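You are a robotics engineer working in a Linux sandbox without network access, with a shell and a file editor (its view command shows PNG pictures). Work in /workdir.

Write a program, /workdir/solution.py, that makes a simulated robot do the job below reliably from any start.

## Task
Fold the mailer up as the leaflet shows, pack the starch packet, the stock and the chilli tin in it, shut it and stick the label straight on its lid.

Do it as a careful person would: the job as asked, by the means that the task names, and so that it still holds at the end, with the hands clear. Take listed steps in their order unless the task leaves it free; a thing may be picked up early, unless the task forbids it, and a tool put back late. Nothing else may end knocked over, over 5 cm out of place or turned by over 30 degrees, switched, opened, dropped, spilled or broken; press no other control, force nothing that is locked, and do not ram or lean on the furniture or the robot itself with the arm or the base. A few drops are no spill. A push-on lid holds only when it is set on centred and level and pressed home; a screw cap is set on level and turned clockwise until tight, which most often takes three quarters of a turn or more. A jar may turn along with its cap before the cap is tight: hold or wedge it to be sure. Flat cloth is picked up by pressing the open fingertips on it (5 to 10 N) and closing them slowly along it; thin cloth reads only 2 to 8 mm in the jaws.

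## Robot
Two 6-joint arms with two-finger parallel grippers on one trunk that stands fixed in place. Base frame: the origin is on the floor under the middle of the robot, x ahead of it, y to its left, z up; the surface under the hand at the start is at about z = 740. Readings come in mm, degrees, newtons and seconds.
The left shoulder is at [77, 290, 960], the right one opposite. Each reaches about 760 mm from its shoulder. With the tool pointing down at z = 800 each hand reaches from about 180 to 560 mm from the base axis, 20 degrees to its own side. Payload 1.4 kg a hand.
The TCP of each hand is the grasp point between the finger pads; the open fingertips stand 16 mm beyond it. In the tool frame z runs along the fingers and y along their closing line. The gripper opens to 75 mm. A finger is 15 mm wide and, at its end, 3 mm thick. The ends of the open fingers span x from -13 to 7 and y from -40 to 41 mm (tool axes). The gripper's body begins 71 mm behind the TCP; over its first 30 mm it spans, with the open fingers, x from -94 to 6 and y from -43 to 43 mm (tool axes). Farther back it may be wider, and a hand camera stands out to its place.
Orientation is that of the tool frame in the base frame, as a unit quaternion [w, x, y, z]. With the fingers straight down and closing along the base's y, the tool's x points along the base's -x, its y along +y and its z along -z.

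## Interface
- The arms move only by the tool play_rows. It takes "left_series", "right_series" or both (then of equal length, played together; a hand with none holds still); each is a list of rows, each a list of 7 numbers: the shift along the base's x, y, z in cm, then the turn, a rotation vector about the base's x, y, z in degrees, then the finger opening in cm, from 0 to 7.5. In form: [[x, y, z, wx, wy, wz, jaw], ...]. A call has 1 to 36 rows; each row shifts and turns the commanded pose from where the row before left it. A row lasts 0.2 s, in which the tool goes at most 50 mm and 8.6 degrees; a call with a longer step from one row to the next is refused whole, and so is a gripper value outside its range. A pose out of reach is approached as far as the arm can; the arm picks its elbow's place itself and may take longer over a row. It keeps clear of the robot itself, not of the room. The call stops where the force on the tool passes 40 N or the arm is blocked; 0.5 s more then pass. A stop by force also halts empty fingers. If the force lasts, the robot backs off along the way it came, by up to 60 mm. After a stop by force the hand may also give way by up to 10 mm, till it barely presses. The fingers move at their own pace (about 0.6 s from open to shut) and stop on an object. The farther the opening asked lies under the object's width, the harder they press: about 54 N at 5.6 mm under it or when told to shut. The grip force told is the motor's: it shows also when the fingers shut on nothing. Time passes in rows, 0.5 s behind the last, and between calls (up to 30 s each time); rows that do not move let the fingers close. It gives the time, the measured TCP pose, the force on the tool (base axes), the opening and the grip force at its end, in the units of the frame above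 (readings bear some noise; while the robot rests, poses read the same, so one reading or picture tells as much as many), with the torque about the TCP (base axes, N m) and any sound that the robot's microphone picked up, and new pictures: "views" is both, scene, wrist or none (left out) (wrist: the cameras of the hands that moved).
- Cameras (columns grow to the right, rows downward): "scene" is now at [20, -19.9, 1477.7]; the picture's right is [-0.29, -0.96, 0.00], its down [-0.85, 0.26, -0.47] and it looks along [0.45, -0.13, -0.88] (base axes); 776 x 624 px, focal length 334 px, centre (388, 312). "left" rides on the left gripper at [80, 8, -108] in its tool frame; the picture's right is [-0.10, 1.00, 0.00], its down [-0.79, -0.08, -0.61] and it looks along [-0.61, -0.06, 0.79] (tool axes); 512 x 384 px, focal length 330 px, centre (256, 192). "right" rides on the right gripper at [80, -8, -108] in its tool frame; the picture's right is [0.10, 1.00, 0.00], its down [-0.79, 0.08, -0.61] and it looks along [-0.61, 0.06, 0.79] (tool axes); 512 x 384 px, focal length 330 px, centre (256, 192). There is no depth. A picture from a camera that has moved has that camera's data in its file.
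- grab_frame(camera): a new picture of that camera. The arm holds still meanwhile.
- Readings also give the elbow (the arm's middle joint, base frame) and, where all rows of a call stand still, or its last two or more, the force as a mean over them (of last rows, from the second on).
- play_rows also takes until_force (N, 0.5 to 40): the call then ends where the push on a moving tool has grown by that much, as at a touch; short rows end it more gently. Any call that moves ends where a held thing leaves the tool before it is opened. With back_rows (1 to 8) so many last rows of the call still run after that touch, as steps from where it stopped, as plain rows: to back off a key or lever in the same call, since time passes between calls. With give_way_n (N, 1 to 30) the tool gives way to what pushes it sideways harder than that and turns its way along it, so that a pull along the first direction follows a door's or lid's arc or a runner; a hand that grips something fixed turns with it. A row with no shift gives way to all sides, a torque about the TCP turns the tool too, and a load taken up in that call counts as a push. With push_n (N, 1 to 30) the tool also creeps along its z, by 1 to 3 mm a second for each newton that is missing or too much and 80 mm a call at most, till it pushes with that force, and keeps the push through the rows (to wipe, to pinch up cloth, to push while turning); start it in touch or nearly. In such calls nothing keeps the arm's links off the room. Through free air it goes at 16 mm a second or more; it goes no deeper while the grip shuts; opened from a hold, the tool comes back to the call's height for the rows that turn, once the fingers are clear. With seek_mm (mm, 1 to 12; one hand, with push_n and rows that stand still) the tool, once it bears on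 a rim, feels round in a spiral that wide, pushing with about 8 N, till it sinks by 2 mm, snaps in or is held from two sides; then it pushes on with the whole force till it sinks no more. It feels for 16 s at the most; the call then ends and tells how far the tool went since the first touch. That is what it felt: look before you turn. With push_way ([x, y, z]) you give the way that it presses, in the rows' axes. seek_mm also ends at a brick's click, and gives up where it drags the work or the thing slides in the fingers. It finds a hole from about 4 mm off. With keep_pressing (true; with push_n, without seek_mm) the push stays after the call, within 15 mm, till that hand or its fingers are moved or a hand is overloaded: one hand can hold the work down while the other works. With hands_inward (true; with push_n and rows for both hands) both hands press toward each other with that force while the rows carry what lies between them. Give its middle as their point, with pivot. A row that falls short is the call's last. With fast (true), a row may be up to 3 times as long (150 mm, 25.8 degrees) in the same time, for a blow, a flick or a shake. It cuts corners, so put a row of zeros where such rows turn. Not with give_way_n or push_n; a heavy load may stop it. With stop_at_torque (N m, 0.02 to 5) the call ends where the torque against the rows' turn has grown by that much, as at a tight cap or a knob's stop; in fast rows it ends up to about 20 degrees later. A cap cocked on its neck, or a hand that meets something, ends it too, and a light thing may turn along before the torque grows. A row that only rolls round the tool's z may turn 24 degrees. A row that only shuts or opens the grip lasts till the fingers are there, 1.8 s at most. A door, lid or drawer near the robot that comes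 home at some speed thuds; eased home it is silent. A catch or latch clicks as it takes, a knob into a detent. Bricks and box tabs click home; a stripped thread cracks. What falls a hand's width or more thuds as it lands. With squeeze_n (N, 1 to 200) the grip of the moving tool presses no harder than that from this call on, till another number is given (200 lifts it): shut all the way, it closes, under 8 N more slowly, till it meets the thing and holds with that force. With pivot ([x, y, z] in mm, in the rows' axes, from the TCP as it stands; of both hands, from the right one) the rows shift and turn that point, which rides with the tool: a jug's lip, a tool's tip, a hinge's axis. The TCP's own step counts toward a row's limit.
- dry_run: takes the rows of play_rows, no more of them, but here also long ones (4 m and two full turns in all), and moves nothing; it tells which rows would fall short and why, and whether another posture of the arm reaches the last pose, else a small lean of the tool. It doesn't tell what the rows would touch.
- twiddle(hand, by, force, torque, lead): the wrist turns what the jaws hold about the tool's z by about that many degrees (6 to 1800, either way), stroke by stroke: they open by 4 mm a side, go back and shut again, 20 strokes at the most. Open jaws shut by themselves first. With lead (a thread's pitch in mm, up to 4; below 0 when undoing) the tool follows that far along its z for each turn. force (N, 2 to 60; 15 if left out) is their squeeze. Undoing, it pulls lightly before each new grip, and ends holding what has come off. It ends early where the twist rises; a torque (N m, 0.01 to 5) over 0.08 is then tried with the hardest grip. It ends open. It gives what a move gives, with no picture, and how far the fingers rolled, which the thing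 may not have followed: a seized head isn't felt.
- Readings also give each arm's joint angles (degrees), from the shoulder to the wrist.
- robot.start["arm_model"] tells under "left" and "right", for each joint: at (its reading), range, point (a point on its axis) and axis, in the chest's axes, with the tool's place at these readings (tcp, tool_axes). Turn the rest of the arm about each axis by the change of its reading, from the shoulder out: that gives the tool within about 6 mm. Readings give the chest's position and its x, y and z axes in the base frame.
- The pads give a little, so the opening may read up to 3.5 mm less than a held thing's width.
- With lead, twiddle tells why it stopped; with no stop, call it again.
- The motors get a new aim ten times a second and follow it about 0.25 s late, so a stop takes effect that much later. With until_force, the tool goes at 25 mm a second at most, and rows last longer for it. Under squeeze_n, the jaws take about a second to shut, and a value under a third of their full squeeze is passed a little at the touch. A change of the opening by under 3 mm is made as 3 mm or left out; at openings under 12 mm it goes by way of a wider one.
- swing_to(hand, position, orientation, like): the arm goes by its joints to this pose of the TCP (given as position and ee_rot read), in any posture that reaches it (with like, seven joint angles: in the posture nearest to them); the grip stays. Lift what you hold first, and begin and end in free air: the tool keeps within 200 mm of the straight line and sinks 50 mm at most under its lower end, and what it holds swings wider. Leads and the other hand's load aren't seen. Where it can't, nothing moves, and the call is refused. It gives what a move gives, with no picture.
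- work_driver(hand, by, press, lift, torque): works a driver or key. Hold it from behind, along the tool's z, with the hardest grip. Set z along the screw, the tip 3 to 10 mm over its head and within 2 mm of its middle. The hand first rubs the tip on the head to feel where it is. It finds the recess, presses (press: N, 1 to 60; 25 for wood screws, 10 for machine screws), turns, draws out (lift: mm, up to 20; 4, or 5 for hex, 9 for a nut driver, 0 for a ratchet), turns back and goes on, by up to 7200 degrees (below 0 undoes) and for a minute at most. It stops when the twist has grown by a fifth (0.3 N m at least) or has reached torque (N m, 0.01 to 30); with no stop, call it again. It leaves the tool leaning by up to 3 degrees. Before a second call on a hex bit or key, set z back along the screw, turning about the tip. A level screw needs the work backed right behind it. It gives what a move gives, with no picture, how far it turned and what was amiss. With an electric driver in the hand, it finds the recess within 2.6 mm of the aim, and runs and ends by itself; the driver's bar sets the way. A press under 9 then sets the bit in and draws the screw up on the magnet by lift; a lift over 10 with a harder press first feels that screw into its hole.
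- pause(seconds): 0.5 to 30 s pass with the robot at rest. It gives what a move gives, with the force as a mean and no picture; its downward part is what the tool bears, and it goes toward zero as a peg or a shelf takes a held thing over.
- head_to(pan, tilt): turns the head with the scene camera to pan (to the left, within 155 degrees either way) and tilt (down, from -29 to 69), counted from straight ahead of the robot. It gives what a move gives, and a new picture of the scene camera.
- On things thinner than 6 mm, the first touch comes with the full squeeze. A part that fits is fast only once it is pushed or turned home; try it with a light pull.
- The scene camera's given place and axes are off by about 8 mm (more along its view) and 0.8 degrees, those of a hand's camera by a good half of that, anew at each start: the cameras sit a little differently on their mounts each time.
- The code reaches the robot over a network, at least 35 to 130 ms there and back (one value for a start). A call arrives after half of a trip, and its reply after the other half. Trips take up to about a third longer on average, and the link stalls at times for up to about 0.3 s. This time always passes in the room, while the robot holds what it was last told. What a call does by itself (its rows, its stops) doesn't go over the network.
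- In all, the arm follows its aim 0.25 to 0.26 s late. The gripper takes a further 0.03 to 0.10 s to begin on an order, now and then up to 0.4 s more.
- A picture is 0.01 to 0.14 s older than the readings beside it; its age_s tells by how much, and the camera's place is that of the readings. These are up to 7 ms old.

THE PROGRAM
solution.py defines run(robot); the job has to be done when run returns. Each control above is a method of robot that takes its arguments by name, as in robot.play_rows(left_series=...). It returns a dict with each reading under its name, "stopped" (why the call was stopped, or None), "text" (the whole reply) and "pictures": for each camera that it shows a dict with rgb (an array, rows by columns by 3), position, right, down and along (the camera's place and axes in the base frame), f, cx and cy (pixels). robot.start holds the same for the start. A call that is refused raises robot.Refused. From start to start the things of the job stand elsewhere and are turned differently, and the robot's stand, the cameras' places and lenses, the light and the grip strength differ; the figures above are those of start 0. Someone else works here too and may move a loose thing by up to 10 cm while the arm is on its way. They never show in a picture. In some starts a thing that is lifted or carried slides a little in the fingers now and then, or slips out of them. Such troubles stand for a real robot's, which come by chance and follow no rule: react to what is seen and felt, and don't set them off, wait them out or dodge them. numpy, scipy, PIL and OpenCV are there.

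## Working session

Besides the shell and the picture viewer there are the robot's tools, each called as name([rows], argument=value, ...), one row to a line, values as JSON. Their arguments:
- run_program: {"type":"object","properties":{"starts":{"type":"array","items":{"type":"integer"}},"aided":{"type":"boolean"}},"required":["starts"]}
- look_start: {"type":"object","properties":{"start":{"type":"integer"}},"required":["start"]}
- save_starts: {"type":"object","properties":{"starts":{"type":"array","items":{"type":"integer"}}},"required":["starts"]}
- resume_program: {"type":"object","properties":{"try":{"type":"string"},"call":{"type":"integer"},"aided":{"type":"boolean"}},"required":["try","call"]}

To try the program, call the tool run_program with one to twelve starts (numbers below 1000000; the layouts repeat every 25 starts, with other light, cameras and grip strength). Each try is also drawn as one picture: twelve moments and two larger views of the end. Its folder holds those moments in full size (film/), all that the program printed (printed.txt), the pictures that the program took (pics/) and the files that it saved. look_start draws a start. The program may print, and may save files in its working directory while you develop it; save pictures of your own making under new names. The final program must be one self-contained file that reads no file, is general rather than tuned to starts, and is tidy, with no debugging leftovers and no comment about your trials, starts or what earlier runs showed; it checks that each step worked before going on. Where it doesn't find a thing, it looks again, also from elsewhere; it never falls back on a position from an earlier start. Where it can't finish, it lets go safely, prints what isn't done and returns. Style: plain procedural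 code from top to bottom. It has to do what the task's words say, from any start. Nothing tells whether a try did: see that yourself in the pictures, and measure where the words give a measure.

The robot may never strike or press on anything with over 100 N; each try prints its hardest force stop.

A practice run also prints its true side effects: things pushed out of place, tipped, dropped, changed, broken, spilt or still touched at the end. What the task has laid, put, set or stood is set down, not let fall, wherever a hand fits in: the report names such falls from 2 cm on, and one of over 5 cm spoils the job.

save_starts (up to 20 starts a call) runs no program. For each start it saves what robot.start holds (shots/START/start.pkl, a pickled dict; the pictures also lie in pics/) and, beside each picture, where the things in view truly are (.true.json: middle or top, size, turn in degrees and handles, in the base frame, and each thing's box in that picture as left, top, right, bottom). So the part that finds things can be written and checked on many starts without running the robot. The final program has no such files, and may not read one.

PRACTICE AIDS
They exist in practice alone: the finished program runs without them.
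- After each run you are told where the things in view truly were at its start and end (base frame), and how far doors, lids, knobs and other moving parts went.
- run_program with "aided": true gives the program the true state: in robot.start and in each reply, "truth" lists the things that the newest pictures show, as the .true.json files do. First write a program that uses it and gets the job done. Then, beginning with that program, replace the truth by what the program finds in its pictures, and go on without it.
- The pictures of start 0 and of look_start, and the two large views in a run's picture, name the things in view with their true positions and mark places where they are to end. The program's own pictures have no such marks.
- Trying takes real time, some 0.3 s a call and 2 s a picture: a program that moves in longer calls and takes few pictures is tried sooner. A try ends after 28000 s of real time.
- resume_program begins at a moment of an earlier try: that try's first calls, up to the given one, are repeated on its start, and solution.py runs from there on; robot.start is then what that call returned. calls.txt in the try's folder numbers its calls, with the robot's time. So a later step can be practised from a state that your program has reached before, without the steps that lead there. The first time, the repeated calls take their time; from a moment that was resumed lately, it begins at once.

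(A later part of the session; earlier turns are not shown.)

```bash
cd /workdir && cat src/p7.py src/p8.py
```

```text
# ---------------------------------------------------------------- goods

def block(length, width, height):
    return np.array([[u * length / 2, v * width / 2, z] for u in (-1, 1) for v in (-1, 1) for z in (0, height)])


def disc(diameter, height):
    return np.array([[c * diameter / 2, s * diameter / 2, z] for c, s in zip(*cos_sin(np.arange(0, 360, 15))) for z in (0, height)])


# colour: rows of weights for the logarithms of red, green and blue; shapes: its corners in each way of lying; yaw and lean:
# of the hand in the mailer; v: where it is set down and slid to, so that the row of goods leaves room for the lid's wings
GOODS = {'starch packet': dict(colour=[(-2, 0, 2), (0, -4, 4)], shapes=[block(100, 52, 20), block(100, 20, 52)], yaw=0, lean=26, v=(-46, -46)),
         'stock': dict(colour=[(-3.7, 3.7, 0), (0, 3.7, -3.7)], shapes=[block(85, 50, 20), block(85, 20, 50)], yaw=0, lean=26, v=(19, 3)),
         'chilli tin': dict(colour=[(1.25, -1.6, 0.35)], shapes=[disc(54, 20)], yaw=-90, lean=10, v=(65, 50))}
WAYS = np.array(cos_sin(np.arange(0, 360, 15)))


def coloured(view, name, level=0.55, fringe=0.55):
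    """Where a thing's colour reaches the level, with the fringe round it."""
    logs = cv2.log(cv2.GaussianBlur(view['rgb'], (3, 3), 0).astype(np.float32) + 8) - np.float32([0.5, 0, -0.5]) * np.float32(S['warm'][view['camera']] - 0.42)
    strength = (logs @ np.float32(GOODS[name]['colour']).T).min(2)
    count, labels = cv2.connectedComponents((strength > fringe).astype(np.uint8))
    mask = (np.bincount(labels[strength > level], minlength=count) > (40 if view['camera'] else 4))[labels].astype(np.uint8)
    return cv2.morphologyEx(mask, cv2.MORPH_CLOSE, np.ones((41, 41) if view['camera'] else (7, 7), np.uint8))  # bridges print and glare


def patches(mask):
    outlines = cv2.findContours(cv2.morphologyEx(mask, cv2.MORPH_CLOSE, np.ones((3, 3), np.uint8)), cv2.RETR_EXTERNAL, cv2.CHAIN_APPROX_SIMPLE)[0]
    return [outline[:, 0] for outline in outlines if cv2.contourArea(outline) > 60]


def goods_patches(view, name):
    return [pixels for fringe in (0.55, 0.3, 0.13) for pixels in patches(coloured(view, name, 0.55, fringe))]


def flattened(view, picture, frame, length, width):
    """What a picture shows on a rectangle of a plane, in 1 mm cells; rows run along the frame's x."""
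    cells = np.moveaxis(np.mgrid[:length, :width, :1][..., 0], 0, -1) - [(length - 1) / 2, (width - 1) / 2, 0]
    return cv2.remap(picture, project(view, frame[0] + cells @ frame[1].T).astype(np.float32), None, cv2.INTER_LINEAR)


def footprint(view, pixels, z):
    """Middle, heading of the longer side, length and width of the rectangle round these pixels, taken to lie at height z."""
    rays = np.c_[(pixels - view['centre']) / view['f'], np.ones(len(pixels))] @ view['axes'].T
    points = view['position'] + rays * (z - view['position'][2]) / np.minimum(rays[:, 2:], -0.01)
    middle, size, heading = cv2.minAreaRect(points[:, :2].astype(np.float32))
    return np.array([*middle, z]), (heading + 90 * (size[0] > size[1])) % 180 - 90, max(size), min(size)


def fit_outline(view, pixels, corners, frame, spread):
    """Moves a convex thing until its outline is that of the pixels. Returns the misfit in pixels, and its frame."""
    reach, limits = (pixels @ WAYS).max(0) + 0.5, np.subtract(view['rgb'].shape[1::-1], 1)

    def moved(x):
        return frame[0] + frame[1] @ (x * spread)[:3], frame[1] @ turn((x * spread)[3:])

    def misses(x):
        origin, axes = moved(x)
        outline = project(view, origin + corners @ axes.T)
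        seen = np.clip(outline, 0, limits)
        return np.r_[(seen @ WAYS).max(0) - reach, np.abs(outline - seen).max() / 2, 2 * x]

    fit = least_squares(misses, np.zeros(6), loss='soft_l1', max_nfev=25)
    return np.abs(fit.fun[:-6]).mean(), moved(fit.x)


def find_goods(name):
    """Frame and corners of a thing that lies on the tray or the table, or None."""
    shapes, found = GOODS[name]['shapes'], []
    for view in fresh_views():
        for pixels in goods_patches(view, name):
            middle, heading, _, _ = footprint(view, pixels, TABLE + 18)
            if 180 < middle[0] < 720 and -350 < middle[1] < 680:
                for corners in shapes:
                    misfit, frame = fit_outline(view, pixels, corners, (middle - 14 * UP, spin(2, heading)), [60, 60, 0.1, 0.05, 0.05, 30 if view['camera'] else 0.05])
                    found.append((misfit / 5.5 + 0.3 * (corners is not shapes[0]), frame, corners))
    misfit, *thing = min(found, key=lambda entry: entry[0], default=[np.inf])
    return thing if misfit < 1 else None


def still_there(name, thing):
    """Whether the hand's camera shows the thing within the outline that it had."""
    view, ((origin, axes), corners) = plain_view(LEFT), thing
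    outline = cv2.convexHull(project(view, origin + corners @ axes.T).astype(np.float32))[:, 0]
    return any(((pixels @ WAYS).max(0) - (outline @ WAYS).max(0)).max() < 25 and cv2.contourArea(pixels) > 0.3 * cv2.contourArea(outline)
               for pixels in goods_patches(view, name))


def is_packed(name):
    """Whether the newest pictures show the thing's colour inside the mailer."""
    origin, axes = mailer_frame()
    return any(flattened(view, coloured(view, name, 0.9, 0.9), (origin + 23 * UP, axes), 116, 204).sum() > 350 for view in fresh_views())


def seek(side, find):
    """Looks for a thing with the hand out of the head's way, and then from other places."""
    for x, y, yaw in ((240, 395, 0), (330, 330, 60), (440, 370, -70), (300, 280, 0)):
        move({side: rise(side, 200) + [pose(side, [x, y, 240], tool(yaw), 72, frame=frame_at([0, 0, 0]))]}, free=True, views='both')
        thing = find()
        if thing:
            return thing
    raise Trouble('the thing is not to be seen')


def close_in(side, find, lookout):
    """Finds a thing and looks again from its lookout, until it lies where it was last seen."""
    thing = seek(side, find)
    for _ in range(5):
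        aim = lookout(thing)
        move({side: rise(side, 110) + [raised(aim, 40), aim]}, free=True, views='wrist')
        thing = find()
        if not thing:
            thing = seek(side, find)
        elif np.linalg.norm(lookout(thing)[0] - aim[0]) < 25 and np.linalg.norm(turn_of(lookout(thing)[1] @ aim[1].T)) < 20:
            return thing
    raise Trouble('the thing does not keep its place')


def goods_lookout(grip):
    return within_reach(LEFT, (grip[0] + 52 * unit(grip[1][:, 0] * [1, 1, 0]) + 60 * UP, *grip[1:]), margin=4)


def goods_grip(thing, lean):
    """Of the grips across a thing, the nearest that keeps the arm off its limits and the camera off the mailer and the robot's stand."""
    def grip(R):
        aim = within_reach(LEFT, ([*origin[:2], TABLE + 8] - R @ TIP, R, 72 - 10 * (S['tries'] % 2), NO_PUSH), margin=4)
        return raised(aim, 30 * abs(aim[1][2, 1]))

    def ease(aim):
        rooms = [15]
        for stage in (aim, goods_lookout(aim)):
            camera = stage[0] + stage[1] @ [80, 8, -108]
            rooms += [3 * leeway(LEFT, stage), camera[0] - 205, np.linalg.norm(card - camera, axis=1).min() - 45]
        return min(rooms) - 80 * abs(aim[1][2, 1]) - np.linalg.norm(turn_of(aim[1] @ S['aim'][LEFT][1].T)) / 14

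    (origin, axes), corners = thing
    turns, shifts = panel_frames(*mailer_frame(), S['mailer'][HINGES:])
    card = np.einsum('nij,nj->ni', turns[M['panel']], M['points']) + shifts[M['panel']]
    ways = (axes, spin(2, 180) @ axes) if len(corners) == 8 else [spin(2, heading) for heading in range(-90, 91, 30)]
    return max((grip(R @ tool(0, lean)) for R in ways), key=ease)


def in_hand(name, corners):
    """How far a held thing lies from its place between the fingertips, in the mailer's axes."""
    view, (p, R), axes = plain_view(LEFT), measured(LEFT), mailer_frame()[1]
    expected = p + R @ TIP - 4 * UP, axes @ spin(2, GOODS[name]['yaw'])
    fits = [fit_outline(view, pixels, corners, expected, [15, 2, 4, 3, 15, 3]) for pixels in goods_patches(view, name)]
    misfit, (centre, _) = min(fits, key=lambda fit: fit[0], default=(np.inf, expected))
    return np.clip(axes.T @ (centre - expected[0]) * (misfit < 8), [-10, -12, -10], [14, 12, 2])


def pack(name):
    """The left hand sets a thing down in the mailer and slides it up to the one before."""
    yaw, lean, (first, last) = (GOODS[name][key] for key in ('yaw', 'lean', 'v'))

    def aim(u, v, z, jaw=0, push=NO_PUSH):
        return pose(LEFT, [u, v, z] - offset, tool(yaw, lean, yaw), jaw, 0, push)

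    def check_grip():
        require(abs(opening(LEFT) - width) < 7, f'the {name} is not in the fingers')

    if is_packed(name):
        return
    offset = np.zeros(3)
    move({LEFT: rise(LEFT) + [pose(LEFT, [-35, 290, 150], tool(0, 15), 72)]})
    thing = close_in(LEFT, lambda: find_goods(name), lambda thing: goods_lookout(goods_grip(thing, lean)))
    grip, width = goods_grip(thing, lean), np.ptp(thing[1][:, 1])
    move({LEFT: [backed(grip, 40), backed(grip, 24)]}, 15, rest=1, views='wrist')
    require(still_there(name, thing), f'the {name} has been moved')
    move({LEFT: [grip]}, 7, rest=1)
    keep_up(LEFT, 10)
    move({LEFT: [backed(grip, 0, 0)] * 6}, squeeze_n=25)
    check_grip()
    try:
        move({LEFT: [raised(S['aim'][LEFT], 30)]}, 10)
        check_grip()
        move({LEFT: [raised(S['aim'][LEFT], 20), pose(LEFT, [-35, 300, 75], tool(0, lean), 0), aim(-35, 240, 103), aim(-30, first, 103)]}, 25, free=True, views='both')
        check_grip()
        observe()
        offset = in_hand(name, thing[1])
        move({LEFT: [aim(0, first, 103), aim(0, first, 32)]}, 14)
        move({LEFT: [aim(0, first, 7)]}, 5, rest=1)
        require(tip_error(LEFT)[2] < 30, f'the {name} does not go down into the mailer')
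    except Trouble:
        if abs(opening(LEFT) - width) < 7:
            move({LEFT: rise(LEFT, 125) + [pose(LEFT, [-35, 260, 110], tool(0, lean), 0), raised(backed(grip, 0, 0), 60)]}, 25, free=True)
            move({LEFT: [backed(grip, 0, 0)] * 3 + [grip] * 4}, 7)
        raise
    move({LEFT: [aim(8, last, 8, 0, unit([8, last - first, 0]))]}, 4, rest=2)
    move({LEFT: [aim(8, last, 7, 0, -2 * UP)] * 2 + [aim(8, last + 2, 7, width + 7)] * 4 + [aim(5, last + 2, 50, width + 7)]}, 10)
    move({LEFT: [aim(0, last + 2, 100, width + 7), aim(-40, last / 2, 135, 60), aim(-40, 215, 160, 60)]}, 25)
    look()
    require(is_packed(name), f'the {name} is not in the mailer')


# ---------------------------------------------------------------- lid

def bend_wing(side):
    """Pinches a wing and rolls it forward, which breaks its stiff crease."""
    def aim(a, jaw=0):
        c, s = cos_sin(a)
        return pose(side, [61.5 - 34 * s, 102 + 34 * c, 138], spin(2, a) @ tool(-90, 55, -90), jaw, frame=lid_frame())

    wing, now = ('wing', side), angle(('wing', side))
    if now > 25:
        return
    move({side: rise(side, 170) + [pose(side, [0, 290, 190], tool(-40, 35, -90), 44), backed(aim(now, 44), 90), backed(aim(now, 44), 60)]}, free=True)
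    move({side: [aim(now, 44)] + [aim(now)] * 4}, 14, squeeze_n=200)
    require(holds_card(side), 'the fingers missed a wing')
    move({side: [aim(a) for a in np.linspace(now, 90, 7)]}, 10, rest=2)
    move({side: [aim(a) for a in (70, 50)]}, 12)
    let_go(side, 44, 75)
    move({side: [raised(S['aim'][side], 25)]}, free=True, views='both')
    observe({wing: (42, 10), 'lid': (angle('lid'), 4)}, {wing: (5, 10), 'lid': (angle('lid'), 4)})
    require(angle(wing) > 25, 'a wing does not bend')


def wing_tool(side):
    """The left hand keeps its camera on top, so that its fingers stay below the tuck flap."""
    return tool(90 * side, 60, -90)


def wing_aim(side, a, jaw, force=0, gap=3, r=42):
    """Jaws from the side; the front finger is outside a wing at angle a, the other one behind the lid."""
    c, s = cos_sin(a)
    return pose(side, [61.5 - r * s + gap * c, 102 + r * c + gap * s, 138], wing_tool(side), jaw, side, [-force * c, -force * s, 0], lid_frame())


def squeeze_wing(side):
    """Sweeps a wing in and squeezes it flat against the lid, so that it springs back to a little past square."""
    bend_wing(side)
    now = min(angle(('wing', side)), 95)
    start = wing_aim(side, now, 60, 0, 24)
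    move({side: rise(side, 170) + [pose(side, [0, 300, 180], tool(15 * side, 35, -90), 60)] * (side == LEFT) + [backed(start, 120), backed(start, 65)]}, free=True)
    move({side: [start, wing_aim(side, now, 60, 0, 10)]}, 12)
    stages = [(45, 60, 1.5), (70, 60, 2), (90, 60, 2.5), (110, 56, 3), (130, 46, 3)]
    move({side: [wing_aim(side, *stage) for stage in stages if stage[0] > now]}, 7)
    keep_up(side)
    shut = pose(side, [58.5, 64, 138], wing_tool(side), 0, frame=lid_frame())
    move({side: [wing_aim(side, 150, 34, 2), wing_aim(side, 165, 22, 1)] + [shut] * 5}, 7, squeeze_n=200)
    require(3.5 < opening(side) < 12, 'the fingers missed a wing')
    S['mailer'][slot(('wing', side))] = 172


def hold_lid():
    """The left hand takes the lid by its folded wing, while the right one holds the mailer."""
    if LEFT in S['holds']:
        return
    if RIGHT not in S['holds']:
        hold_side_wall(RIGHT)
    carry([RIGHT], roomy_place(368, 0, [0], rear=65, left=116, right=116))
    hold(RIGHT, 12)
    look()
    squeeze_wing(LEFT)
    let_go(RIGHT, 40, 70)
    S['holds'] = {LEFT: S['aim'][LEFT]}
    move({RIGHT: rise(RIGHT)})
    look({'lid': (angle('lid'), 4)})


def fold_right_wing():
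    def aim(u, v, z, jaw):
        return pose(RIGHT, [u, v, z], wing_tool(RIGHT), jaw, 1, frame=lid_frame())

    hold_lid()
    squeeze_wing(RIGHT)
    S['reply'] = S['robot'].pause(seconds=2)
    move({RIGHT: [aim(65, 64, 138, jaw) for jaw in (14, 28, 42, 56, 70, 70)] + [aim(70, 110, 163, 72), aim(70, 210, 188, 72)]}, 14)
    look({('wing', RIGHT): (96, 8)}, {('wing', RIGHT): (40, 25)})
    require(angle(('wing', RIGHT)) > 88, 'the right wing does not stay in')


def bend_tuck():
    """Pinches the tuck flap and rolls it forward, which breaks its stiff crease."""
    def aim(a, jaw=0):
        c, s = cos_sin(a)
        return pose(RIGHT, [61.5 - 28 * s, 55, 194.5 + 28 * c], spin(1, -a) @ tool(-90, 45, -90), jaw, frame=lid_frame())

    hold_lid()
    now = angle('tuck')
    move({RIGHT: [pose(RIGHT, [30, 220, 260], tool(-45, 45, -90), 50), backed(aim(now, 50), 100)]}, free=True)
    move({RIGHT: [aim(now, 50)] + [aim(now)] * 4}, 14, squeeze_n=200)
    require(holds_card(RIGHT), 'the fingers missed the tuck flap')
    move({RIGHT: [aim(a) for a in np.linspace(now, 86, 7)]}, 8)
    move({RIGHT: [aim(a) for a in (75, 60, 48)]}, 12)
    let_go(RIGHT, 44, 80)
    move({RIGHT: [backed(S['aim'][RIGHT], 30)]}, free=True, views='both')
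    observe({'tuck': (42, 10)}, {'tuck': (5, 10)})
    require(angle('tuck') > 28, 'the tuck flap does not bend')


def gape():
    return 180 - angle('back') - angle('lid')


def tuck_aim(a, forward, jaw, force=0, gap=2, r=43):
    """The lower finger on the tuck flap, which is bent by a."""
    (lid_c, lid_s), (c, s) = cos_sin(gape()), cos_sin(a + 90 - gape())
    point = [61.5 - 120 * lid_c - r * s + gap * c, 40, 74.5 + 120 * lid_s + r * c + gap * s]
    return pose(RIGHT, point, spin(1, -forward) @ tool(-90, 30, -90), jaw, -1, [-force * c, 0, -force * s])


def corner_aim(a, r=45):
    """Jaws round the lid's front edge: one finger holds the tuck flap in, the other lies on the lid."""
    aim = tuck_aim(a, a / 2 - gape(), 2 * r * cos_sin(90 - a / 2)[1] + 3, r=r)
    return (*aim[:3], mailer_frame()[1] @ spin(1, gape() - a / 2) @ [0, 0, -2.5])


def lid_aim(gape, forward, jaw, force=0, gap=1.5):
    """The upper finger on the lid, near its front edge."""
    c, s = cos_sin(gape)
    return pose(RIGHT, [61.5 - 90 * c + gap * s, 40, 74.5 + 90 * s + gap * c], spin(1, -forward) @ tool(-90, 30, -90), jaw, 1, [-force * s, 0, -force * c])


def fold_tuck_under():
    """The left hand leans the lid forward and bears against the right one, which bends the tuck flap under it and grips both."""
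    def push(aims, speed, tuck):
        move({RIGHT: aims, LEFT: [(*leaned[:3], leaned[3] - aim[3] * [1, 1, 0]) for aim in aims]}, speed, rest=1, views='both')
        observe({'lid': (angle('lid') + 1, 4), 'tuck': (tuck, 10)}, shift=10)

    held, now = S['aim'][LEFT], min(angle('tuck'), 70)
    move({LEFT: [swung(held, [61.5, 0, 74.5], [0, -a, 0], 6) for a in np.linspace(0, gape() - 47, 6)],
          RIGHT: [pose(RIGHT, [0, 200, 280], tool(-80, 35, -90), 70)]}, 9, views='both')
    observe({'lid': (43, 5)}, shift=10)
    leaned = S['holds'][LEFT] = S['aim'][LEFT]
    move({RIGHT: [tuck_aim(now, 10, 70, 0, 65), tuck_aim(now, 10, 70, 0, 35)]}, free=True)
    move({RIGHT: [tuck_aim(now, 10, 70)]}, 8)
    push([tuck_aim(a, np.interp(a, [50, 115], [10, 20]), np.interp(a, [90, 115], [70, 58]), np.interp(a, [45, 90], [0, 5])) for a in np.arange(now, 116, 7)], 7, 105)
    for a in (114, 120, 126, 132):
        push([corner_aim(a)] * 2, 5, 109)
        if angle('tuck') > 108:
            break
    require(angle('tuck') > 104, 'the tuck flap does not come under the lid')


def shut_lid():
    """The right hand takes lid and tuck flap down until the flap is inside the front wall, and then presses the lid home."""
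    hold_lid()
    fold_tuck_under()
    held = S['holds'].pop(LEFT)
    move({LEFT: [backed(held, far, jaw) for far, jaw in ((0, 10), (5, 24), (20, 36), (45, 44), (100, 44))]}, 10, views='both')
    observe({'lid': (angle('lid'), 5), 'tuck': (angle('tuck'), 6), ('wing', LEFT): (104, 5)}, shift=8)
    (p, R), jaw, start = measured(RIGHT), S['aim'][RIGHT][2], gape()
    move({RIGHT: [swung((p, R, jaw), [61.5, 0, 74.5], [0, -a, 0], 2.5) for a in np.linspace(0, start - 21, 6)]}, 5, rest=1)
    move({RIGHT: [lid_aim(20, 28, 50, 2), lid_aim(19, 10, 64, 2), lid_aim(18, 0, 72, 2)]}, 6, views='both')
    observe({'lid': (71, 6), 'tuck': (100, 4), ('wing', LEFT): (104, 3)}, {'lid': (62, 10), 'tuck': (65, 12), ('wing', LEFT): (104, 3)}, shift=8)
    require(angle('tuck') > 88, 'the tuck flap misses the mailer')
    move({RIGHT: [lid_aim(8, -5, 72, 3), lid_aim(0, -8, 72, 5)] + [lid_aim(0, -8, 72, 12)] * 8 + [lid_aim(0, -8, 72)]}, 4)
    move({RIGHT: [lid_aim(0, -8, 72, 0, 60)]}, 15)
    look({'lid': (90, 3), 'tuck': (90, 2)}, {'lid': (75, 8), 'tuck': (99, 3)})
    require(angle('lid') > 85, 'the lid does not stay shut')


# ---------------------------------------------------------------- label

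LABEL = block(95, 66, 0)
LID_TOP = 76.0


def white(view):
    """Where the picture is bright and neither card nor wood."""
    foreign, blue = foreign_mask(view['rgb'], S['warm'][view['camera']]), view['rgb'][..., 2]
    brightest = cv2.dilate(cv2.blur(blue, (3, 3)), np.ones((21, 21), np.uint8))
    return foreign * (blue > np.maximum(0.75 * np.median(blue[foreign == 0]), 0.64 * brightest)).astype(np.uint8)


def find_label(middle=(400, -400, TABLE + 75), extent=(440, 520)):
    """Middle and heading of a white rectangle of the label's size on a level area, or None."""
    for view in fresh_views()[::-1]:
        sheet = flattened(view, 255 * white(view), (middle, np.eye(3)), *extent) > 127
        sheet = cv2.morphologyEx(sheet.astype(np.uint8), cv2.MORPH_CLOSE, np.ones((5, 5), np.uint8))
        sheet = cv2.morphologyEx(cv2.fillPoly(sheet, patches(sheet), 1), cv2.MORPH_OPEN, cv2.getStructuringElement(cv2.MORPH_ELLIPSE, (15, 15)))
        for cells in patches(sheet):
            points = middle + np.c_[cells[:, ::-1] - np.subtract(extent, 1) / 2, np.zeros(len(cells))]
            centre, heading, length, width = footprint(view, project(view, points), middle[2])
            if abs(length - 94) < 9 and abs(width - 65) < 7 and cv2.contourArea(cells) > 0.8 * length * width:
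                return centre, heading
    return None


def turn_mailer():
    """Turns the shut mailer to the left, where the right wrist can lay the label along it."""
    goal = roomy_place(400, -5, [22], rear=65, left=116, right=116)
    for _ in range(5):
        start = place_of(S['mailer'])
        if (np.abs(start - goal) < [18, 25, 5]).all():
            return
        drag(np.array([start, (start + goal) / 2, goal]), [0, 92, LID_TOP + 1])
    raise Trouble('the mailer does not slide into place')


def take_label():
    """Pinches the end that stands out of the feeder, aslant where the elbow needs it, and peels the label off."""
    def aim(label, along, up, jaw, lean, slant=0):
        R = spin(2, label[1] + slant) @ tool(-90, lean)
        return label[0] + spin(2, label[1]) @ [along, 0, up] - R @ (TIP - [0, jaw / 2, 0]), R, jaw, NO_PUSH

    label = close_in(RIGHT, find_label, lambda label: aim(label, -92, 40, 72, 25))
    way = next((way for way in ((55, 0), (50, 0), (45, 0), (45, 8), (42, 14)) if leeway(RIGHT, aim(label, -45, 0, 0, *way)) > 4), (38, 14))
    c, s = cos_sin(way[0])
    depth = 5 + 12.5 * c / s
    jaw = (depth + 14) / s
    move({RIGHT: [aim(label, -80, 14, jaw, *way), aim(label, -66, -depth, jaw, *way)]}, 15, free=True)
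    move({RIGHT: [aim(label, -35, -depth, jaw, *way)]}, 8, rest=1)
    keep_up(RIGHT, 9)
    move({RIGHT: [aim(label, -35, 2 - share * depth, share * jaw, *way) for share in (0.8, 0.6, 0.4, 0, 0, 0, 0)]}, squeeze_n=200)
    S['label'] = np.array([[0, 1, 0], [0, 0, 1], [1, 0, 0]]) @ spin(2, -way[1])
    move({RIGHT: [aim(label, along, up, 0, *way) for along, up in ((-39, 20), (-43, 50), (-43, 110))]}, 7)


def held_label():
    """Frame of the label in the right hand, as the left hand's camera sees it, or None."""
    view, (p, R) = plain_view(LEFT), measured(RIGHT)
    axes = R @ S['label'] @ spin(1, 4)
    expected = p + R @ TIP + 36 * axes[:, 0], axes
    fits = [fit_outline(view, pixels, LABEL, expected, [6, 6, 4, 2, 6, 12]) for pixels in patches(white(view))]
    misfit, frame = min(fits, key=lambda fit: fit[0], default=(np.inf, None))
    return frame if misfit < 4 else None


def stick_label():
    """The right hand lays the label's far end on the lid and lowers the rest; the left one holds it, then presses it down all over."""
    def hover(u, v, z, slope):
        return pose(RIGHT, [u, v, z], MIRROR @ spin(1, slope) @ S['label'].T @ MIRROR, 0)

    def layer(slope):
        c, s = cos_sin(slope)
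        return origin + axes @ [49 - length * c, -15 + offset, LID_TOP - 3 + length * s] - R @ TIP, R, 0, NO_PUSH

    def presser(u, z, R, jaw, force=0):
        return pose(LEFT, [u, -15, LID_TOP + z], R, jaw, 0, -force * UP)

    if S['label'] is None:
        take_label()
    slope = next((slope for slope in (30, 35, 40) if leeway(RIGHT, hover(-50, 15, 84, slope)) > 6), 45) + 25 * abs(S['label'][0, 0])
    move({RIGHT: [hover(-20, 220, 190, 45), hover(-19, 15, 160, slope)], LEFT: [pose(LEFT, [35, 75, 200], tool(-90, 3, -90), 74)]}, 25, free=True, views='both')
    observe()
    label = held_label()
    if not label:
        S['label'] = None
        raise Trouble('the label is not in the fingers')
    (origin, axes), (p, R) = mailer_frame(), measured(RIGHT)
    skew = spin(2, -np.degrees(np.arctan2(*(axes.T @ label[1][:, 0])[1::-1])))
    span = axes.T @ skew @ (label[0] + 47.5 * label[1][:, 0] - p - R @ TIP)
    R, length, offset, slope = skew @ R, np.clip(np.hypot(span[0], span[2]), 78, 91), -span[1], np.degrees(np.arctan2(-span[2], span[0]))
    move({RIGHT: [raised(layer(slope), 14)]}, 12, free=True)
    move({RIGHT: [layer(a) for a in (slope, slope, 26, 16, 10, 6)]}, 5, rest=1)
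    sideways = tool(-90, 25, -90)
    move({LEFT: [presser(28, 55, sideways, 24), presser(28, 20, sideways, 24)]}, 20, free=True)
    move({LEFT: [presser(28, 0, sideways, 24), presser(28, 0, sideways, 24, 7)]}, 5, rest=1)
    laid, S['label'] = layer(6), None
    move({RIGHT: [(laid[0] + jaw / 2 * R[:, 1] * np.sign(R[2, 1]) - back * axes[:, 0], R, jaw, NO_PUSH)
                  for jaw, back in ((6, 0), (14, 0), (16, 0), (16, 0), (16, 12), (16, 40))]}, 4)
    move({RIGHT: rise(RIGHT, 160) + [park(RIGHT)], LEFT: [presser(28, 0, sideways, 24, 7)]})
    move({LEFT: [presser(28, 0, sideways, 24), presser(28, 25, sideways, 24), presser(20, 25, tool(0, 5), 48)]}, 15, free=True)
    for u in (8, -15, -38, 40):
        move({LEFT: [presser(u, z, tool(0, 5), 48, force) for z, force in ((16, 0), (0, 0), (0, 8), (0, 8), (0, 0), (16, 0))]}, 8)
    look()
    label = find_label(mailer_frame()[0] + LID_TOP * UP, (170, 260))
    require(label and abs(label[1] - S['mailer'][5]) < 7, 'the label does not lie straight on the lid')
```

```bash
cd /workdir && cat src/p2.py src/p3.py src/p4.py
```

```text
# ---------------------------------------------------------------- the mailer's panels

# name, parent, outline of the left half on the flat blank (u toward the lid, v to the left); the first point lies on the crease
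MIDDLE = [('base', None, [(-61.5, 113), (61.5, 113)]),
          ('front', 'base', [(-61.5, 110), (-134, 110)]),
          ('back', 'base', [(61.5, 110), (134.5, 110)]),
          ('lid', 'back', [(134.5, 102), (254.5, 102)]),
          ('tuck', 'lid', [(254.5, 98), (300, 98), (314, 91), (320.5, 75)])]
SIDES = [('front ear', 'front', [(-63.5, 110), (-63.5, 167.5), (-115, 167.5), (-126, 152), (-130, 134), (-130, 110)]),
         ('back ear', 'back', [(63.5, 110), (63.5, 167.5), (115, 167.5), (126, 152), (130, 134), (130, 110)]),
         ('outer', 'base', [(-61.5, 113), (-61.5, 186), (61.5, 186), (61.5, 113)]),
         ('top', 'outer', [(-58, 186), (-58, 193), (58, 193), (58, 186)]),
         ('inner', 'top', [(-58, 193), (-55.5, 262.5), (55.5, 262.5), (58, 193)]),
         ('wing', 'lid', [(136, 102), (139.5, 120), (150, 136), (167, 153), (186, 166.5), (224, 166.5), (246, 102)])]


def build_model():
    keys, parents, pivots, axes, outlines = [], [], [], [], []
    for name, parent, half in MIDDLE:
        keys.append(name)
        parents.append(parent)
        pivots.append([half[0][0], 0, 0])
        axes.append([0, -np.sign(half[0][0]), 0])
        outlines.append(np.array(half + [(u, -v) for u, v in half[::-1]]))
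    for side in HANDS:
        for name, parent, outline in SIDES:
            keys.append((name, side))
            parents.append(parent if parent in keys else (parent, side))
            pivots.append([0, side * outline[0][1], 0])
            axes.append([side, 0, 0])
            outlines.append(np.array(outline) * [1, side])
    parents = [-1] + [keys.index(parent) for parent in parents[1:]]
    chart = np.full((700, 700), -1, np.int16)
    carries = np.eye(len(keys), dtype=bool)
    for k, outline in enumerate(outlines):
        cv2.fillPoly(chart, [np.round(outline[:, ::-1] + 350).astype(np.int32)], k)
        carries[k] |= carries[max(parents[k], 0)]
    edges = []
    for k, outline in enumerate(outlines):
        for a, b in zip(outline, np.roll(outline, -1, 0)):
            length = np.linalg.norm(b - a)
            along, count = (b - a) / length, int(length / 9)
            out = np.array([along[1], -along[0]]) * np.sign((a - outline.mean(0)) @ [along[1], -along[0]])
            for share in (np.arange(count) + 0.5) / max(count, 1):
                point = a + share * (b - a)
                beyond = chart[tuple(np.round(point + 1.4 * out + 350).astype(int))]
                edges.append([*point, 0, *along, 0, *out, 0, k, beyond < 0 or (beyond != parents[k] and parents[beyond] != k)])
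    edges = np.array(edges, float)
    return dict(keys=keys, parents=parents, pivots=np.array(pivots, float), axes=np.array(axes, float), chart=chart, carries=carries, outlines=outlines,
                points=edges[:, :3], along=edges[:, 3:6], out=edges[:, 6:9], panel=edges[:, 9].astype(int), cut=edges[:, 10] > 0)


M = build_model()


def panel_frames(origin, axes, angles):
    turns, shifts = [axes], [origin + 1.5 * axes[:, 2]]
    for parent, pivot, R in zip(M['parents'][1:], M['pivots'][1:], turn(M['axes'][1:] * angles[1:, None])):
        turns.append(turns[parent] @ R)
        shifts.append(shifts[parent] + turns[parent] @ pivot - turns[-1] @ pivot)
    return np.array(turns), np.array(shifts)


# ---------------------------------------------------------------- pictures

def tones(rgb):
    """Logarithm of the red, and of red over blue."""
    logs = cv2.log(rgb.astype(np.float32) + 8)
    return logs[..., 0], logs[..., 0] - logs[..., 2]


def foreign_mask(rgb, warm):
    """Where the picture shows neither card nor wood."""
    red, warmth = tones(rgb)
    needed = warm - np.interp(red, [4.0, 4.8], [0.07, 0.2])
    return cv2.morphologyEx((cv2.blur(warmth, (3, 3)) < needed).astype(np.uint8), cv2.MORPH_OPEN, np.ones((3, 3), np.uint8))


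def edge_maps(rgb):
    """Strength (0 to 1) of steps and grooves in eight directions, in a mix of colours that hides the wood's grain."""
    red, warmth = tones(rgb)
    plain = cv2.GaussianBlur(red + 0.6 * warmth, (0, 0), 0.9)
    gx, gy = (cv2.Sobel(plain, -1, 1 - i, i, scale=1 / 8) for i in (0, 1))
    gxx, gxy, gyy = (cv2.Sobel(plain, -1, 2 - i, i, scale=1 / 4) for i in (0, 1, 2))
    maps = []
    y, x = np.mgrid[-3:4, -3:4]
    for c, s in zip(*map(np.ndarray.tolist, cos_sin(np.arange(8) * 22.5))):
        line = np.maximum(0, 1 - np.abs(c * x + s * y)) * (np.hypot(x, y) < 3.7)
        line = (line / line.sum()).astype(np.float32)
        step, groove = (cv2.filter2D(g, -1, line) for g in (c * gx + s * gy, c * c * gxx + 2 * c * s * gxy + s * s * gyy))
        maps.append(step * step + 2 * np.maximum(groove, 0) ** 2)
    strongest = np.max(maps, 0)
    return maps / (cv2.dilate(strongest, np.ones((5, 5), np.uint8)) + 2 * cv2.blur(np.minimum(strongest, 4e-4), (15, 15)) + 1e-4)


def project(view, points):
    local = (points - view['position']) @ view['axes']
    return view['centre'] + view['f'] * local[..., :2] / np.maximum(local[..., 2:], 1)


def true_camera(view, errors):
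    position, axes = view['told']
    if view['camera'] == HEAD:
        return position + errors[6:9], turn(errors[9:12]) @ axes
    (p0, R0), (p1, R1) = forward(view['camera'], view['joints'])[:2], true_pose(view['camera'], view['joints'], errors)
    return p1 + R1 @ (R0.T @ (position - p0) + errors[6:9]), R1 @ turn(errors[9:12]) @ R0.T @ axes


def plain_view(camera):
    picture = S['reply']['pictures'][NAME[camera]]
    view = dict(camera=camera, rgb=picture['rgb'], f=picture['f'], centre=np.array([picture['cx'], picture['cy']]) - 0.5,
                told=(np.array(picture['position'], float), np.array([picture['right'], picture['down'], picture['along']], float).T),
                joints=camera and inverse(camera, *read_pose(camera)))
    view['position'], view['axes'] = true_camera(view, S['errors'][camera])
    view['pivot'] = view['position'] if camera == HEAD else measured(camera)[0]
    return view


def edge_view(view):
    """The view, halved or cut to the table's middle, with its edge maps."""
    if view['camera'] == HEAD:
        corner = np.clip(project(view, np.array([450.0, 0, TABLE])) - [190, 160], 0, None).astype(int)
        view = dict(view, rgb=view['rgb'][corner[1]:corner[1] + 300, corner[0]:corner[0] + 380], centre=view['centre'] - corner)
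    else:
        view = dict(view, rgb=cv2.resize(view['rgb'], None, fx=0.5, fy=0.5, interpolation=cv2.INTER_AREA), f=view['f'] / 2, centre=view['centre'] / 2 - 0.25)
    foreign = cv2.dilate(foreign_mask(view['rgb'], S['warm'][view['camera']]), np.ones((5, 5), np.uint8)) > 0
    foreign[[0, -1]] = foreign[:, [0, -1]] = True
    sharp = edge_maps(view['rgb']) * ~foreign
    broad = np.array([cv2.GaussianBlur(cv2.dilate(m, np.ones((3, 3), np.uint8)), (0, 0), 1.5) for m in sharp])
    return dict(view, sharp=sharp, fine=(sharp - 0.25) * ~foreign, broad=(broad - 0.25) * ~foreign)


def fresh_views():
    return [plain_view(camera) for camera, name in NAME.items() if name in S['reply']['pictures']]


def lookup(maps, bins, pixels):
    cells = np.clip(pixels + 0.5, 0, np.array(maps.shape[:0:-1], pixels.dtype) - 1).astype(np.int32)
    return maps[bins, cells[..., 1], cells[..., 0]]


# ---------------------------------------------------------------- fitting the panels to pictures
# A fit's vector x holds the mailer's place and turn (6), each panel's crease angle, and a nudge (6) for each view.

HINGES, VIEWS = 6, 6 + len(M['keys'])


def mailer_axes(x):
    return spin(2, x[5]) @ spin(1, x[4]) @ spin(0, x[3])


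def nudged(view, twist):
    R, pivot = turn(twist[3:]), view['pivot'] + twist[:3]
    return dict(view, position=pivot + R @ (view['position'] - view['pivot']), axes=R @ view['axes'], pivot=pivot)


def seen_edges(view, frames):
    """Points on the panels' edges that no other panel hides, with their pixels and directions."""
    turns, shifts = frames
    k = M['panel']

    def placed(flat):
        return np.einsum('nij,nj->ni', turns[k], flat)

    eyes = np.einsum('kji,kj->ki', turns, view['position'] - shifts)
    inset = np.einsum('kji,nkj->nki', turns, (placed(M['points'] - 3 * M['out']) + shifts[k])[:, None] - shifts, optimize=True)
    behind = inset[..., 2] * np.sign(eyes[:, 2]) < -0.5
    share = eyes[:, 2] / np.where(behind, eyes[:, 2] - inset[..., 2], 1)
    cells = np.clip(eyes[:, :2] + share[..., None] * (inset - eyes)[..., :2] + 350.5, 0, 699).astype(int)
    hidden = (behind & (M['chart'][cells[..., 0], cells[..., 1]] == np.arange(len(turns)))).any(1)
    rim = M['cut'] & (((eyes[k] - M['points']) * M['out']).sum(1) > 0)
    points = placed(M['points'] + np.outer(np.where(rim, 0, 1.5 * np.sign(eyes[k, 2])), UP)) + shifts[k]
    pixels = project(view, points)
    along = project(view, points + placed(M['along'])) - pixels
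    length = np.linalg.norm(along, axis=1) + 1e-6
    normals = along[:, ::-1] * [1, -1] / length[:, None]
    edges = dict(points=points, pixels=pixels, normals=normals, panel=k, weight=np.minimum(length * 9, 8) / 4,
                 bins=np.round(np.arctan2(normals[:, 1], normals[:, 0]) * 8 / np.pi).astype(int) % 8)
    inside = ((pixels > -25) & (pixels < np.add(view['rgb'].shape[1::-1], 25))).all(1)
    keep = ~hidden & inside & ((points - view['position']) @ view['axes'][:, 2] > 40)
    return {key: value[keep] for key, value in edges.items()}


def model_edges(views, x, slopes=False):
    """The visible edge points in each view; slopes: with the change of their pixels per unit of each entry of x."""
    frames = turns, shifts = panel_frames(x[:3], mailer_axes(x), x[HINGES:VIEWS])
    hinge_axes, hinge_points = np.einsum('kij,kj->ki', turns, M['axes']), np.einsum('kij,kj->ki', turns, M['pivots']) + shifts
    found = []
    for i, view in enumerate(views):
        own = slice(VIEWS + 6 * i, VIEWS + 6 * i + 6)
        view = nudged(view, x[own])
        edges = seen_edges(view, frames)
        found.append(edges)
        if slopes:
            points = edges['points'][:, None]
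            motion = np.zeros((len(points), len(x), 3))
            motion[:, :3] = np.eye(3)
            motion[:, 3:6] = np.radians(np.cross([turns[0][:, 0], spin(2, x[5])[:, 1], UP], points - x[:3]))
            motion[:, HINGES:VIEWS] = np.radians(np.cross(hinge_axes, points - hinge_points)) * M['carries'][edges['panel'], :, None]
            motion[:, own] = -np.concatenate([motion[:, :3], np.radians(np.cross(np.eye(3), points - view['pivot']))], 1)
            local, motion = (points - view['position']) @ view['axes'], motion @ view['axes']
            edges['slopes'] = view['f'] * (motion[..., :2] - motion[..., 2:] * local[..., :2] / local[..., 2:]) / local[..., 2:]
    return found


def agreement(views, x, kind='fine'):
    """How much of the pictures' edge the model explains; edges of the model that coincide count once."""
    total = 0
    for view, edges in zip(views, model_edges(views, x)):
        pixels, normals = edges['pixels'].astype(np.float32), edges['normals'].astype(np.float32)
        across, along = ((pixels @ ways.T).T - (pixels * ways).sum(1)[:, None] for ways in (normals, normals[:, ::-1] * np.float32([1, -1])))
        overlap = np.maximum(0, 1 - (across / 2.5) ** 2) * np.maximum(0, 1 - np.abs(along) / 6) * (normals @ normals.T) ** 2
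        total += lookup(view[kind], edges['bins'], pixels) @ (edges['weight'] / np.maximum(1, overlap @ edges['weight'] / 1.5))
    return total


def supported_share(views, x):
    """The share of the model's unhidden edge that the pictures bear out."""
    values = np.concatenate([lookup(view['fine'], edges['bins'], edges['pixels']) for view, edges in zip(views, model_edges(views, x))])
    return (values > 0.05).sum() / ((values != 0).sum() + 10)


def refine(views, x, mean, spread, widths=(4, 3, 2, 1.5, 1.2, 1, 1)):
    """Draws the model's edges onto the nearest edges in the pictures. Returns x and its inverse covariance."""
    offsets = np.arange(-8, 8.1, 0.5)
    for width in widths:
        normal, pull = np.diag(spread ** -2.0), (mean - x) / spread ** 2
        for view, edges in zip(views, model_edges(views, x, True)):
            if not len(edges['bins']):
                continue
            spots = (edges['pixels'][:, None] + offsets[:, None] * edges['normals'][:, None]).astype(np.float32)
            height, breadth = view['rgb'].shape[:2]
            rows = np.clip(spots[..., 1], 0, height - 1) + height * edges['bins'][:, None].astype(np.float32)
            profile = cv2.remap(view['sharp'].reshape(-1, breadth), spots[..., 0], rows, cv2.INTER_LINEAR) ** 2
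            peak = (profile * np.exp(-offsets ** 2 / (2 * width ** 2))).argmax(1)
            profile *= np.abs(offsets - offsets[peak, None]) <= 1.5
            miss = profile @ offsets / (profile.sum(1) + 1e-9)
            weight = edges['weight'] * profile.max(1) * np.exp(-miss ** 2 / (2 * (1.3 * width) ** 2)) / max(width, 1.2) ** 2
            slopes = np.einsum('npi,ni->np', edges['slopes'], edges['normals'])
            normal += slopes.T * weight @ slopes
            pull += slopes.T @ (weight * miss)
        x = x + np.linalg.solve(normal, pull)
    return x, normal


def search(views, x, spread, count, keep):
    """The best of many random steps from x."""
    steps = (S['random'].standard_normal((count, len(x))) * spread).astype(np.float32)
    steps[0] = 0
    scores = np.zeros(count)
    for view, edges in zip(views, model_edges(views, x, True)):
        few = slice(None, None, 1 + len(edges['bins']) // 130)
        pixels = edges['pixels'][few].astype(np.float32) + np.tensordot(steps, edges['slopes'][few].astype(np.float32), (1, 1))
        scores += lookup(view['broad'], edges['bins'][few], pixels) @ edges['weight'][few] * few.step
    return x + steps[np.argsort(-scores)[:keep]]


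def best_fit(views, guesses, mean, spread):
    fits = [refine(views, search(views, guess, spread * 0.3, 500, 1)[0], mean, spread) for guess in guesses]
    return max(fits, key=lambda fit: agreement(views, fit[0]) - 0.5 * (((fit[0] - mean) / spread) ** 2).sum())


def sweep_table(views, x, reach, turns, keep):
    """The best places for the mailer within reach (x, y) of where x has it, at each of these turns."""
    shifts = np.mgrid[-reach[0]:reach[0]:6, -reach[1]:reach[1]:6, :1].reshape(3, -1).T.astype(np.float32)
    best = []
    for by in turns:
        guess = x + by * np.eye(len(x))[5]
        scores = np.zeros(len(shifts))
        for view, edges in zip(views, model_edges(views, guess)):
            few = slice(None, None, 1 + len(edges['bins']) // 110)
            scores += lookup(view['broad'], edges['bins'][few], project(view, edges['points'][few] + shifts[:, None])) @ edges['weight'][few] * few.step
        guess[:3] += shifts[scores.argmax()]
        best.append((scores.max(), guess))
    return [guess for _, guess in sorted(best, key=lambda entry: -entry[0])[:keep]]


# ---------------------------------------------------------------- calibration on the flat blank

HEAD_SPREAD = [8, 8, 10, 0.45, 0.45, 0.45]
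ARM_SPREAD = [0.35, 0.15, 0.15, 2, 1.5, 2, 4, 4, 4, 0.3, 0.3, 0.3, 0.8, 0.8, 0.5]
ERROR_SPREAD = np.array([[0] * 6 + HEAD_SPREAD + [0] * 3, ARM_SPREAD, ARM_SPREAD])
OPEN_TIPS = np.array([[6, -39.5, 16], [6, 39.5, 16]])


def all_errors(values):
    """The errors of head and arms: sag, and so many spreads of each kind, which leave the TCP true with the hand before its shoulder."""
    errors = np.reshape(values, (3, 15)) * ERROR_SPREAD
    for side in HANDS:
        home = np.array([400, side * 300, 885])
        errors[side, 12:] += home - forward(side, inverse(side, home, DOWN) + errors[side, :6])[0] + [1.5, side * 1.5, -5.3]
        errors[side, 1:3] += [-0.97, 0.51]
    return errors


def tip_pixels(view, errors):
    p, R = true_pose(view['camera'], view['joints'], errors)
    position, axes = true_camera(view, errors)
    return project(dict(view, position=position, axes=axes), p + OPEN_TIPS @ R.T)


def fingertips(view):
    """Pixels of the open fingertips: the top ends of the two dark shapes near where they are expected."""
    tips = []
    for column, row in np.round(tip_pixels(view, np.zeros(15))).astype(int):
        patch = cv2.resize(view['rgb'][row - 35:row + 45, column - 35:column + 35].max(2), None, fx=4, fy=4, interpolation=cv2.INTER_CUBIC)
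        light, dark = np.median(patch[:60]), np.percentile(patch[-60:], 10)
        count, labels, stats, _ = cv2.connectedComponentsWithStats((patch < (light + dark) / 2).astype(np.uint8))
        if count < 2 or light < 1.8 * dark:
            return None
        rows, columns = np.nonzero(labels == 1 + stats[1:, cv2.CC_STAT_AREA].argmax())
        tips.append([column - 35 + (columns[rows < rows.min() + 12].mean() + 0.5) / 4, row - 35 + rows.min() / 4])
    return np.array(tips)


def sight_blank(view, spread):
    """Where a camera is, reckoned from the flat blank that it sees, or None."""
    edges = edge_view(view)
    mean, spread = np.append(S['mailer'], np.zeros(6)), np.append(np.full(VIEWS, 1e-3), spread)
    x, normal = best_fit([edges], search([edges], mean, spread, 10000, 8), mean, spread)
    if supported_share([edges], x) < 0.5:
        return None
    seen, (origin, axes) = nudged(view, x[VIEWS:]), mailer_frame()
    noise = np.linalg.inv(normal[VIEWS:, VIEWS:]) / 2 + np.diag([0.7, 0.7, 0.7, 0.04, 0.04, 0.04]) * (view['camera'] != HEAD)
    return dict(view=view, axes=axes.T @ seen['axes'], pivot=axes.T @ (seen['pivot'] - origin), arm=seen['axes'].T @ (seen['pivot'] - seen['position']),
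                weights=np.linalg.cholesky(np.linalg.inv(noise)).T)


def solve_errors(sights, tips):
    """Finds the joints' and mounts' errors, and the blank's place, that explain all sights and the fingertips' pixels."""
    def misses(values):
        errors, origin, axes = all_errors(values[3:]), np.array([*values[:2], TABLE]), spin(2, values[2])
        rows = [values[3:] / 3]
        for sight in sights:
            position, R = true_camera(sight['view'], errors[sight['view']['camera']])
            twist = np.append(origin + axes @ sight['pivot'] - position - R @ sight['arm'], turn_of(axes @ sight['axes'] @ R.T))
            rows.append(sight['weights'] @ twist / 4)
        for seen in tips.values():
            if seen:
                view = seen[0][0]
                rows.append((tip_pixels(view, errors[view['camera']]) - np.median([pixels for _, pixels in seen], 0)).ravel() / 5)
        return np.arcsinh(np.concatenate(rows))

    values = least_squares(misses, np.append(S['mailer'][[0, 1, 5]], np.zeros(45)), max_nfev=8).x
    S['mailer'][[0, 1, 5]], S['errors'] = values[:3], all_errors(values[3:])


# ---------------------------------------------------------------- keeping track of the mailer

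NUDGE = {HEAD: [1.5, 1.5, 2.5, 0.15, 0.15, 0.15], LEFT: [1.5, 1.5, 1.5, 0.45, 0.45, 0.45], RIGHT: [1.5, 1.5, 1.5, 0.45, 0.45, 0.45]}


def slot(panel):
    return HINGES + M['keys'].index(panel)


def angle(panel):
    return S['mailer'][slot(panel)]


def scan_crease(views, x, mean, spread, entry):
    """x with the best angle for one crease."""
    trials = [x + (value - x[entry]) * np.eye(len(x))[entry] for value in mean[entry] + np.arange(-2.5, 2.51, 6 / spread[entry]) * spread[entry]]
    return max(trials, key=lambda trial: agreement(views, trial, 'broad') - 0.5 * ((trial[entry] - mean[entry]) / spread[entry]) ** 2)


def fit_mailer(views, start, shift, expect):
    """Fits the mailer from a place that is right to about shift; expect gives (angle, spread) for the creases that moved."""
    mean = np.r_[start[:2], TABLE, 0, 0, start[5:VIEWS], np.zeros(6 * len(views))]
    spread = np.concatenate([[shift, shift, 0.5, 0.4, 0.4, shift / 3], np.full(VIEWS - HINGES, 2.5), *[NUDGE[view['camera']] for view in views]])
    spread[HINGES] = 1e-3
    for panel, (value, width) in expect.items():
        mean[slot(panel)], spread[slot(panel)] = value, width
    x = best_fit(views, search(views, mean, np.minimum(spread, 20), 5000, 4), mean, spread)[0]
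    for entry in HINGES + np.nonzero(spread[HINGES:VIEWS] > 9)[0]:
        x = scan_crease(views, x, mean, spread, entry)
    return refine(views, x, mean, spread, (2, 1.5, 1.2, 1))[0]


def observe(*outcomes, shift=6):
    """Finds the mailer in the newest pictures, in the one of these outcomes that fits best. Returns how far it has moved."""
    views, outcomes = [edge_view(view) for view in fresh_views()], outcomes or [{}]

    def best(starts, shift):
        return max((fit_mailer(views, start, shift, expect) for start in starts for expect in outcomes), key=lambda x: agreement(views, x))

    x = best([S['mailer']], shift)
    if supported_share(views, x) < 0.58:
        centre = np.r_[S['mailer'][:6], x[HINGES:VIEWS], np.zeros(6 * len(views))]
        x = best([x] + sweep_table(views, centre, (126, 126), np.arange(-36, 37, 3), 2), 6)
        require(supported_share(views, x) > 0.45, 'the mailer is not to be seen')
    moved = np.linalg.norm(x[:2] - S['mailer'][:2])
    S['mailer'] = x[:VIEWS]
    return moved


def park(side):
    place = np.clip(place_of(S['mailer']), [340, -150, -20], [440, 150, 20])
    return pose(side, [-50, 215, 180], tool(0, 10, -90), 50, frame=frame_at(place))


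def look(*outcomes, shift=6):
    """Takes the hands that do not hold the mailer up to where their cameras see it, and finds it."""
    move({side: rise(side) + [park(side)] for side in HANDS if side not in S['holds']}, free=True, views='both')
    return observe(*outcomes, shift=shift)


def find_blank():
    """Finds the flat blank in the head's picture."""
    for tilt in (60, 52, 66):
        S['reply'] = S['robot'].head_to(pan=0, tilt=tilt)
        view = plain_view(HEAD)
        columns, rows = project(view, np.mgrid[320:600:8, -150:150:8, TABLE:TABLE + 1].reshape(3, -1).T).astype(int).T
        S['warm'][HEAD] = np.median(tones(view['rgb'])[1][rows, columns])
        views, spread = [edge_view(view)], np.r_[40, 40, 0.01, 0.01, 0.01, 8, np.full(VIEWS - HINGES, 0.01), HEAD_SPREAD]
        guesses = sweep_table(views, np.r_[380, 0, TABLE, np.zeros(VIEWS + 3)], (140, 270), np.arange(-80, 81, 2.5), 4)
        x = max((refine(views, guess, guess, spread)[0] for guess in guesses), key=lambda x: agreement(views, x))
        if supported_share(views, x) > 0.55:
            S['mailer'] = x[:VIEWS]
            return view
    raise Trouble('the blank is not to be seen')


def calibrate(scene):
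    """Shows the flat blank to each hand's camera from several sides to learn where the hands truly are."""
    sights, tips = [sight_blank(scene, HEAD_SPREAD)], {side: [] for side in HANDS}
    frame = np.array([np.clip(S['mailer'][0], 360, 410), np.clip(S['mailer'][1], -110, 110), TABLE]), np.eye(3)
    stations = [([0, 140, 170], tool(0, 10)), ([-40, 130, 115], tool(80, 8, -90)), ([0, 160, 135], spin(0, -50) @ tool(0, 22)),
                ([0, 160, 130], tool(-90, 45, -90)), ([-50, 175, 105], tool(-90, 35)), ([-20, 175, 110], tool(0, 15, -60))]
    for count, (point, R) in enumerate(stations):
        move({side: [pose(side, point, R, 75, frame=frame)] for side in HANDS}, rest=1, free=True, views='wrist')
        for view in fresh_views():
            S['warm'].setdefault(view['camera'], np.percentile(tones(view['rgb'])[1], 70))
            sights.append(sight_blank(view, np.repeat([7, 2] if count else [13, 3], 3)))
            pixels = fingertips(view)
            if pixels is not None:
                tips[view['camera']].append((view, pixels))
        sights = [sight for sight in sights if sight]
        solve_errors(sights, tips)
    return all(sum(sight['view']['camera'] == side for sight in sights) >= 4 for side in HANDS)


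def map_room(scene):
    """Distance to the nearest other thing for each 4 mm cell of the table; below zero inside one."""
    scene['position'], scene['axes'] = true_camera(scene, S['errors'][HEAD])
    cells = np.moveaxis(np.mgrid[0:1000:4, -700:700:4, TABLE:TABLE + 1][..., 0], 0, -1)
    taken = cv2.remap(foreign_mask(scene['rgb'], S['warm'][HEAD]), project(scene, cells).astype(np.float32), None, cv2.INTER_NEAREST)
    taken[:76] = 0
    S['room'] = 4 * (cv2.distanceTransform(1 - taken, cv2.DIST_L2, 5) - cv2.distanceTransform(taken, cv2.DIST_L2, 5))


def roomy_place(x, y, yaws, rear=320, left=270, right=270, nearest=320):
    """The place (x, y, yaw) near (x, y) where the mailer, reaching so far to the rear and the sides, is in reach and clear of other things."""
    def spots(u, v):
        return places[:, :1] + c * u - s * v, places[:, 1:2] + s * u + c * v

    places = np.stack(np.meshgrid(np.arange(nearest, 460, 5), np.arange(-200, 201, 5), yaws), -1).reshape(-1, 3)
    c, s = cos_sin(places[:, 2:])
    xs, ys = spots(*np.clip(M['points'][M['cut']][::3, :2], [-270, -right], [rear, left]).T)
    clear = S['room'][(xs / 4).astype(int), ((ys + 700) / 4).astype(int)].min(1)
    xs, ys = spots(92, np.array([140, -140]))
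    reach = np.hypot(xs - 60, ys - [300, -300]).max(1)
    cost = 10 * np.maximum(0, 20 - clear) ** 2 + 100 * np.maximum(0, 8 - clear) ** 2 + 3 * np.maximum(0, reach - 500) ** 2
    return places[(cost + (places[:, 0] - x) ** 2 + 0.6 * (places[:, 1] - y) ** 2 + 25 * places[:, 2] ** 2).argmin()].astype(float)


def survey():
    table = np.array([0, 0, TABLE]), np.eye(3)
    move({side: rise(side, 230) + [pose(side, [290, 395, 250], tool(0, 10), 75, frame=table)] for side in HANDS}, free=True)
    S['errors'] = all_errors(np.zeros(45))
    scene = find_blank()
    require(calibrate(scene), "the hands' cameras do not find the blank")
    require(look() < 6, 'the blank has been moved')
    map_room(scene)
```

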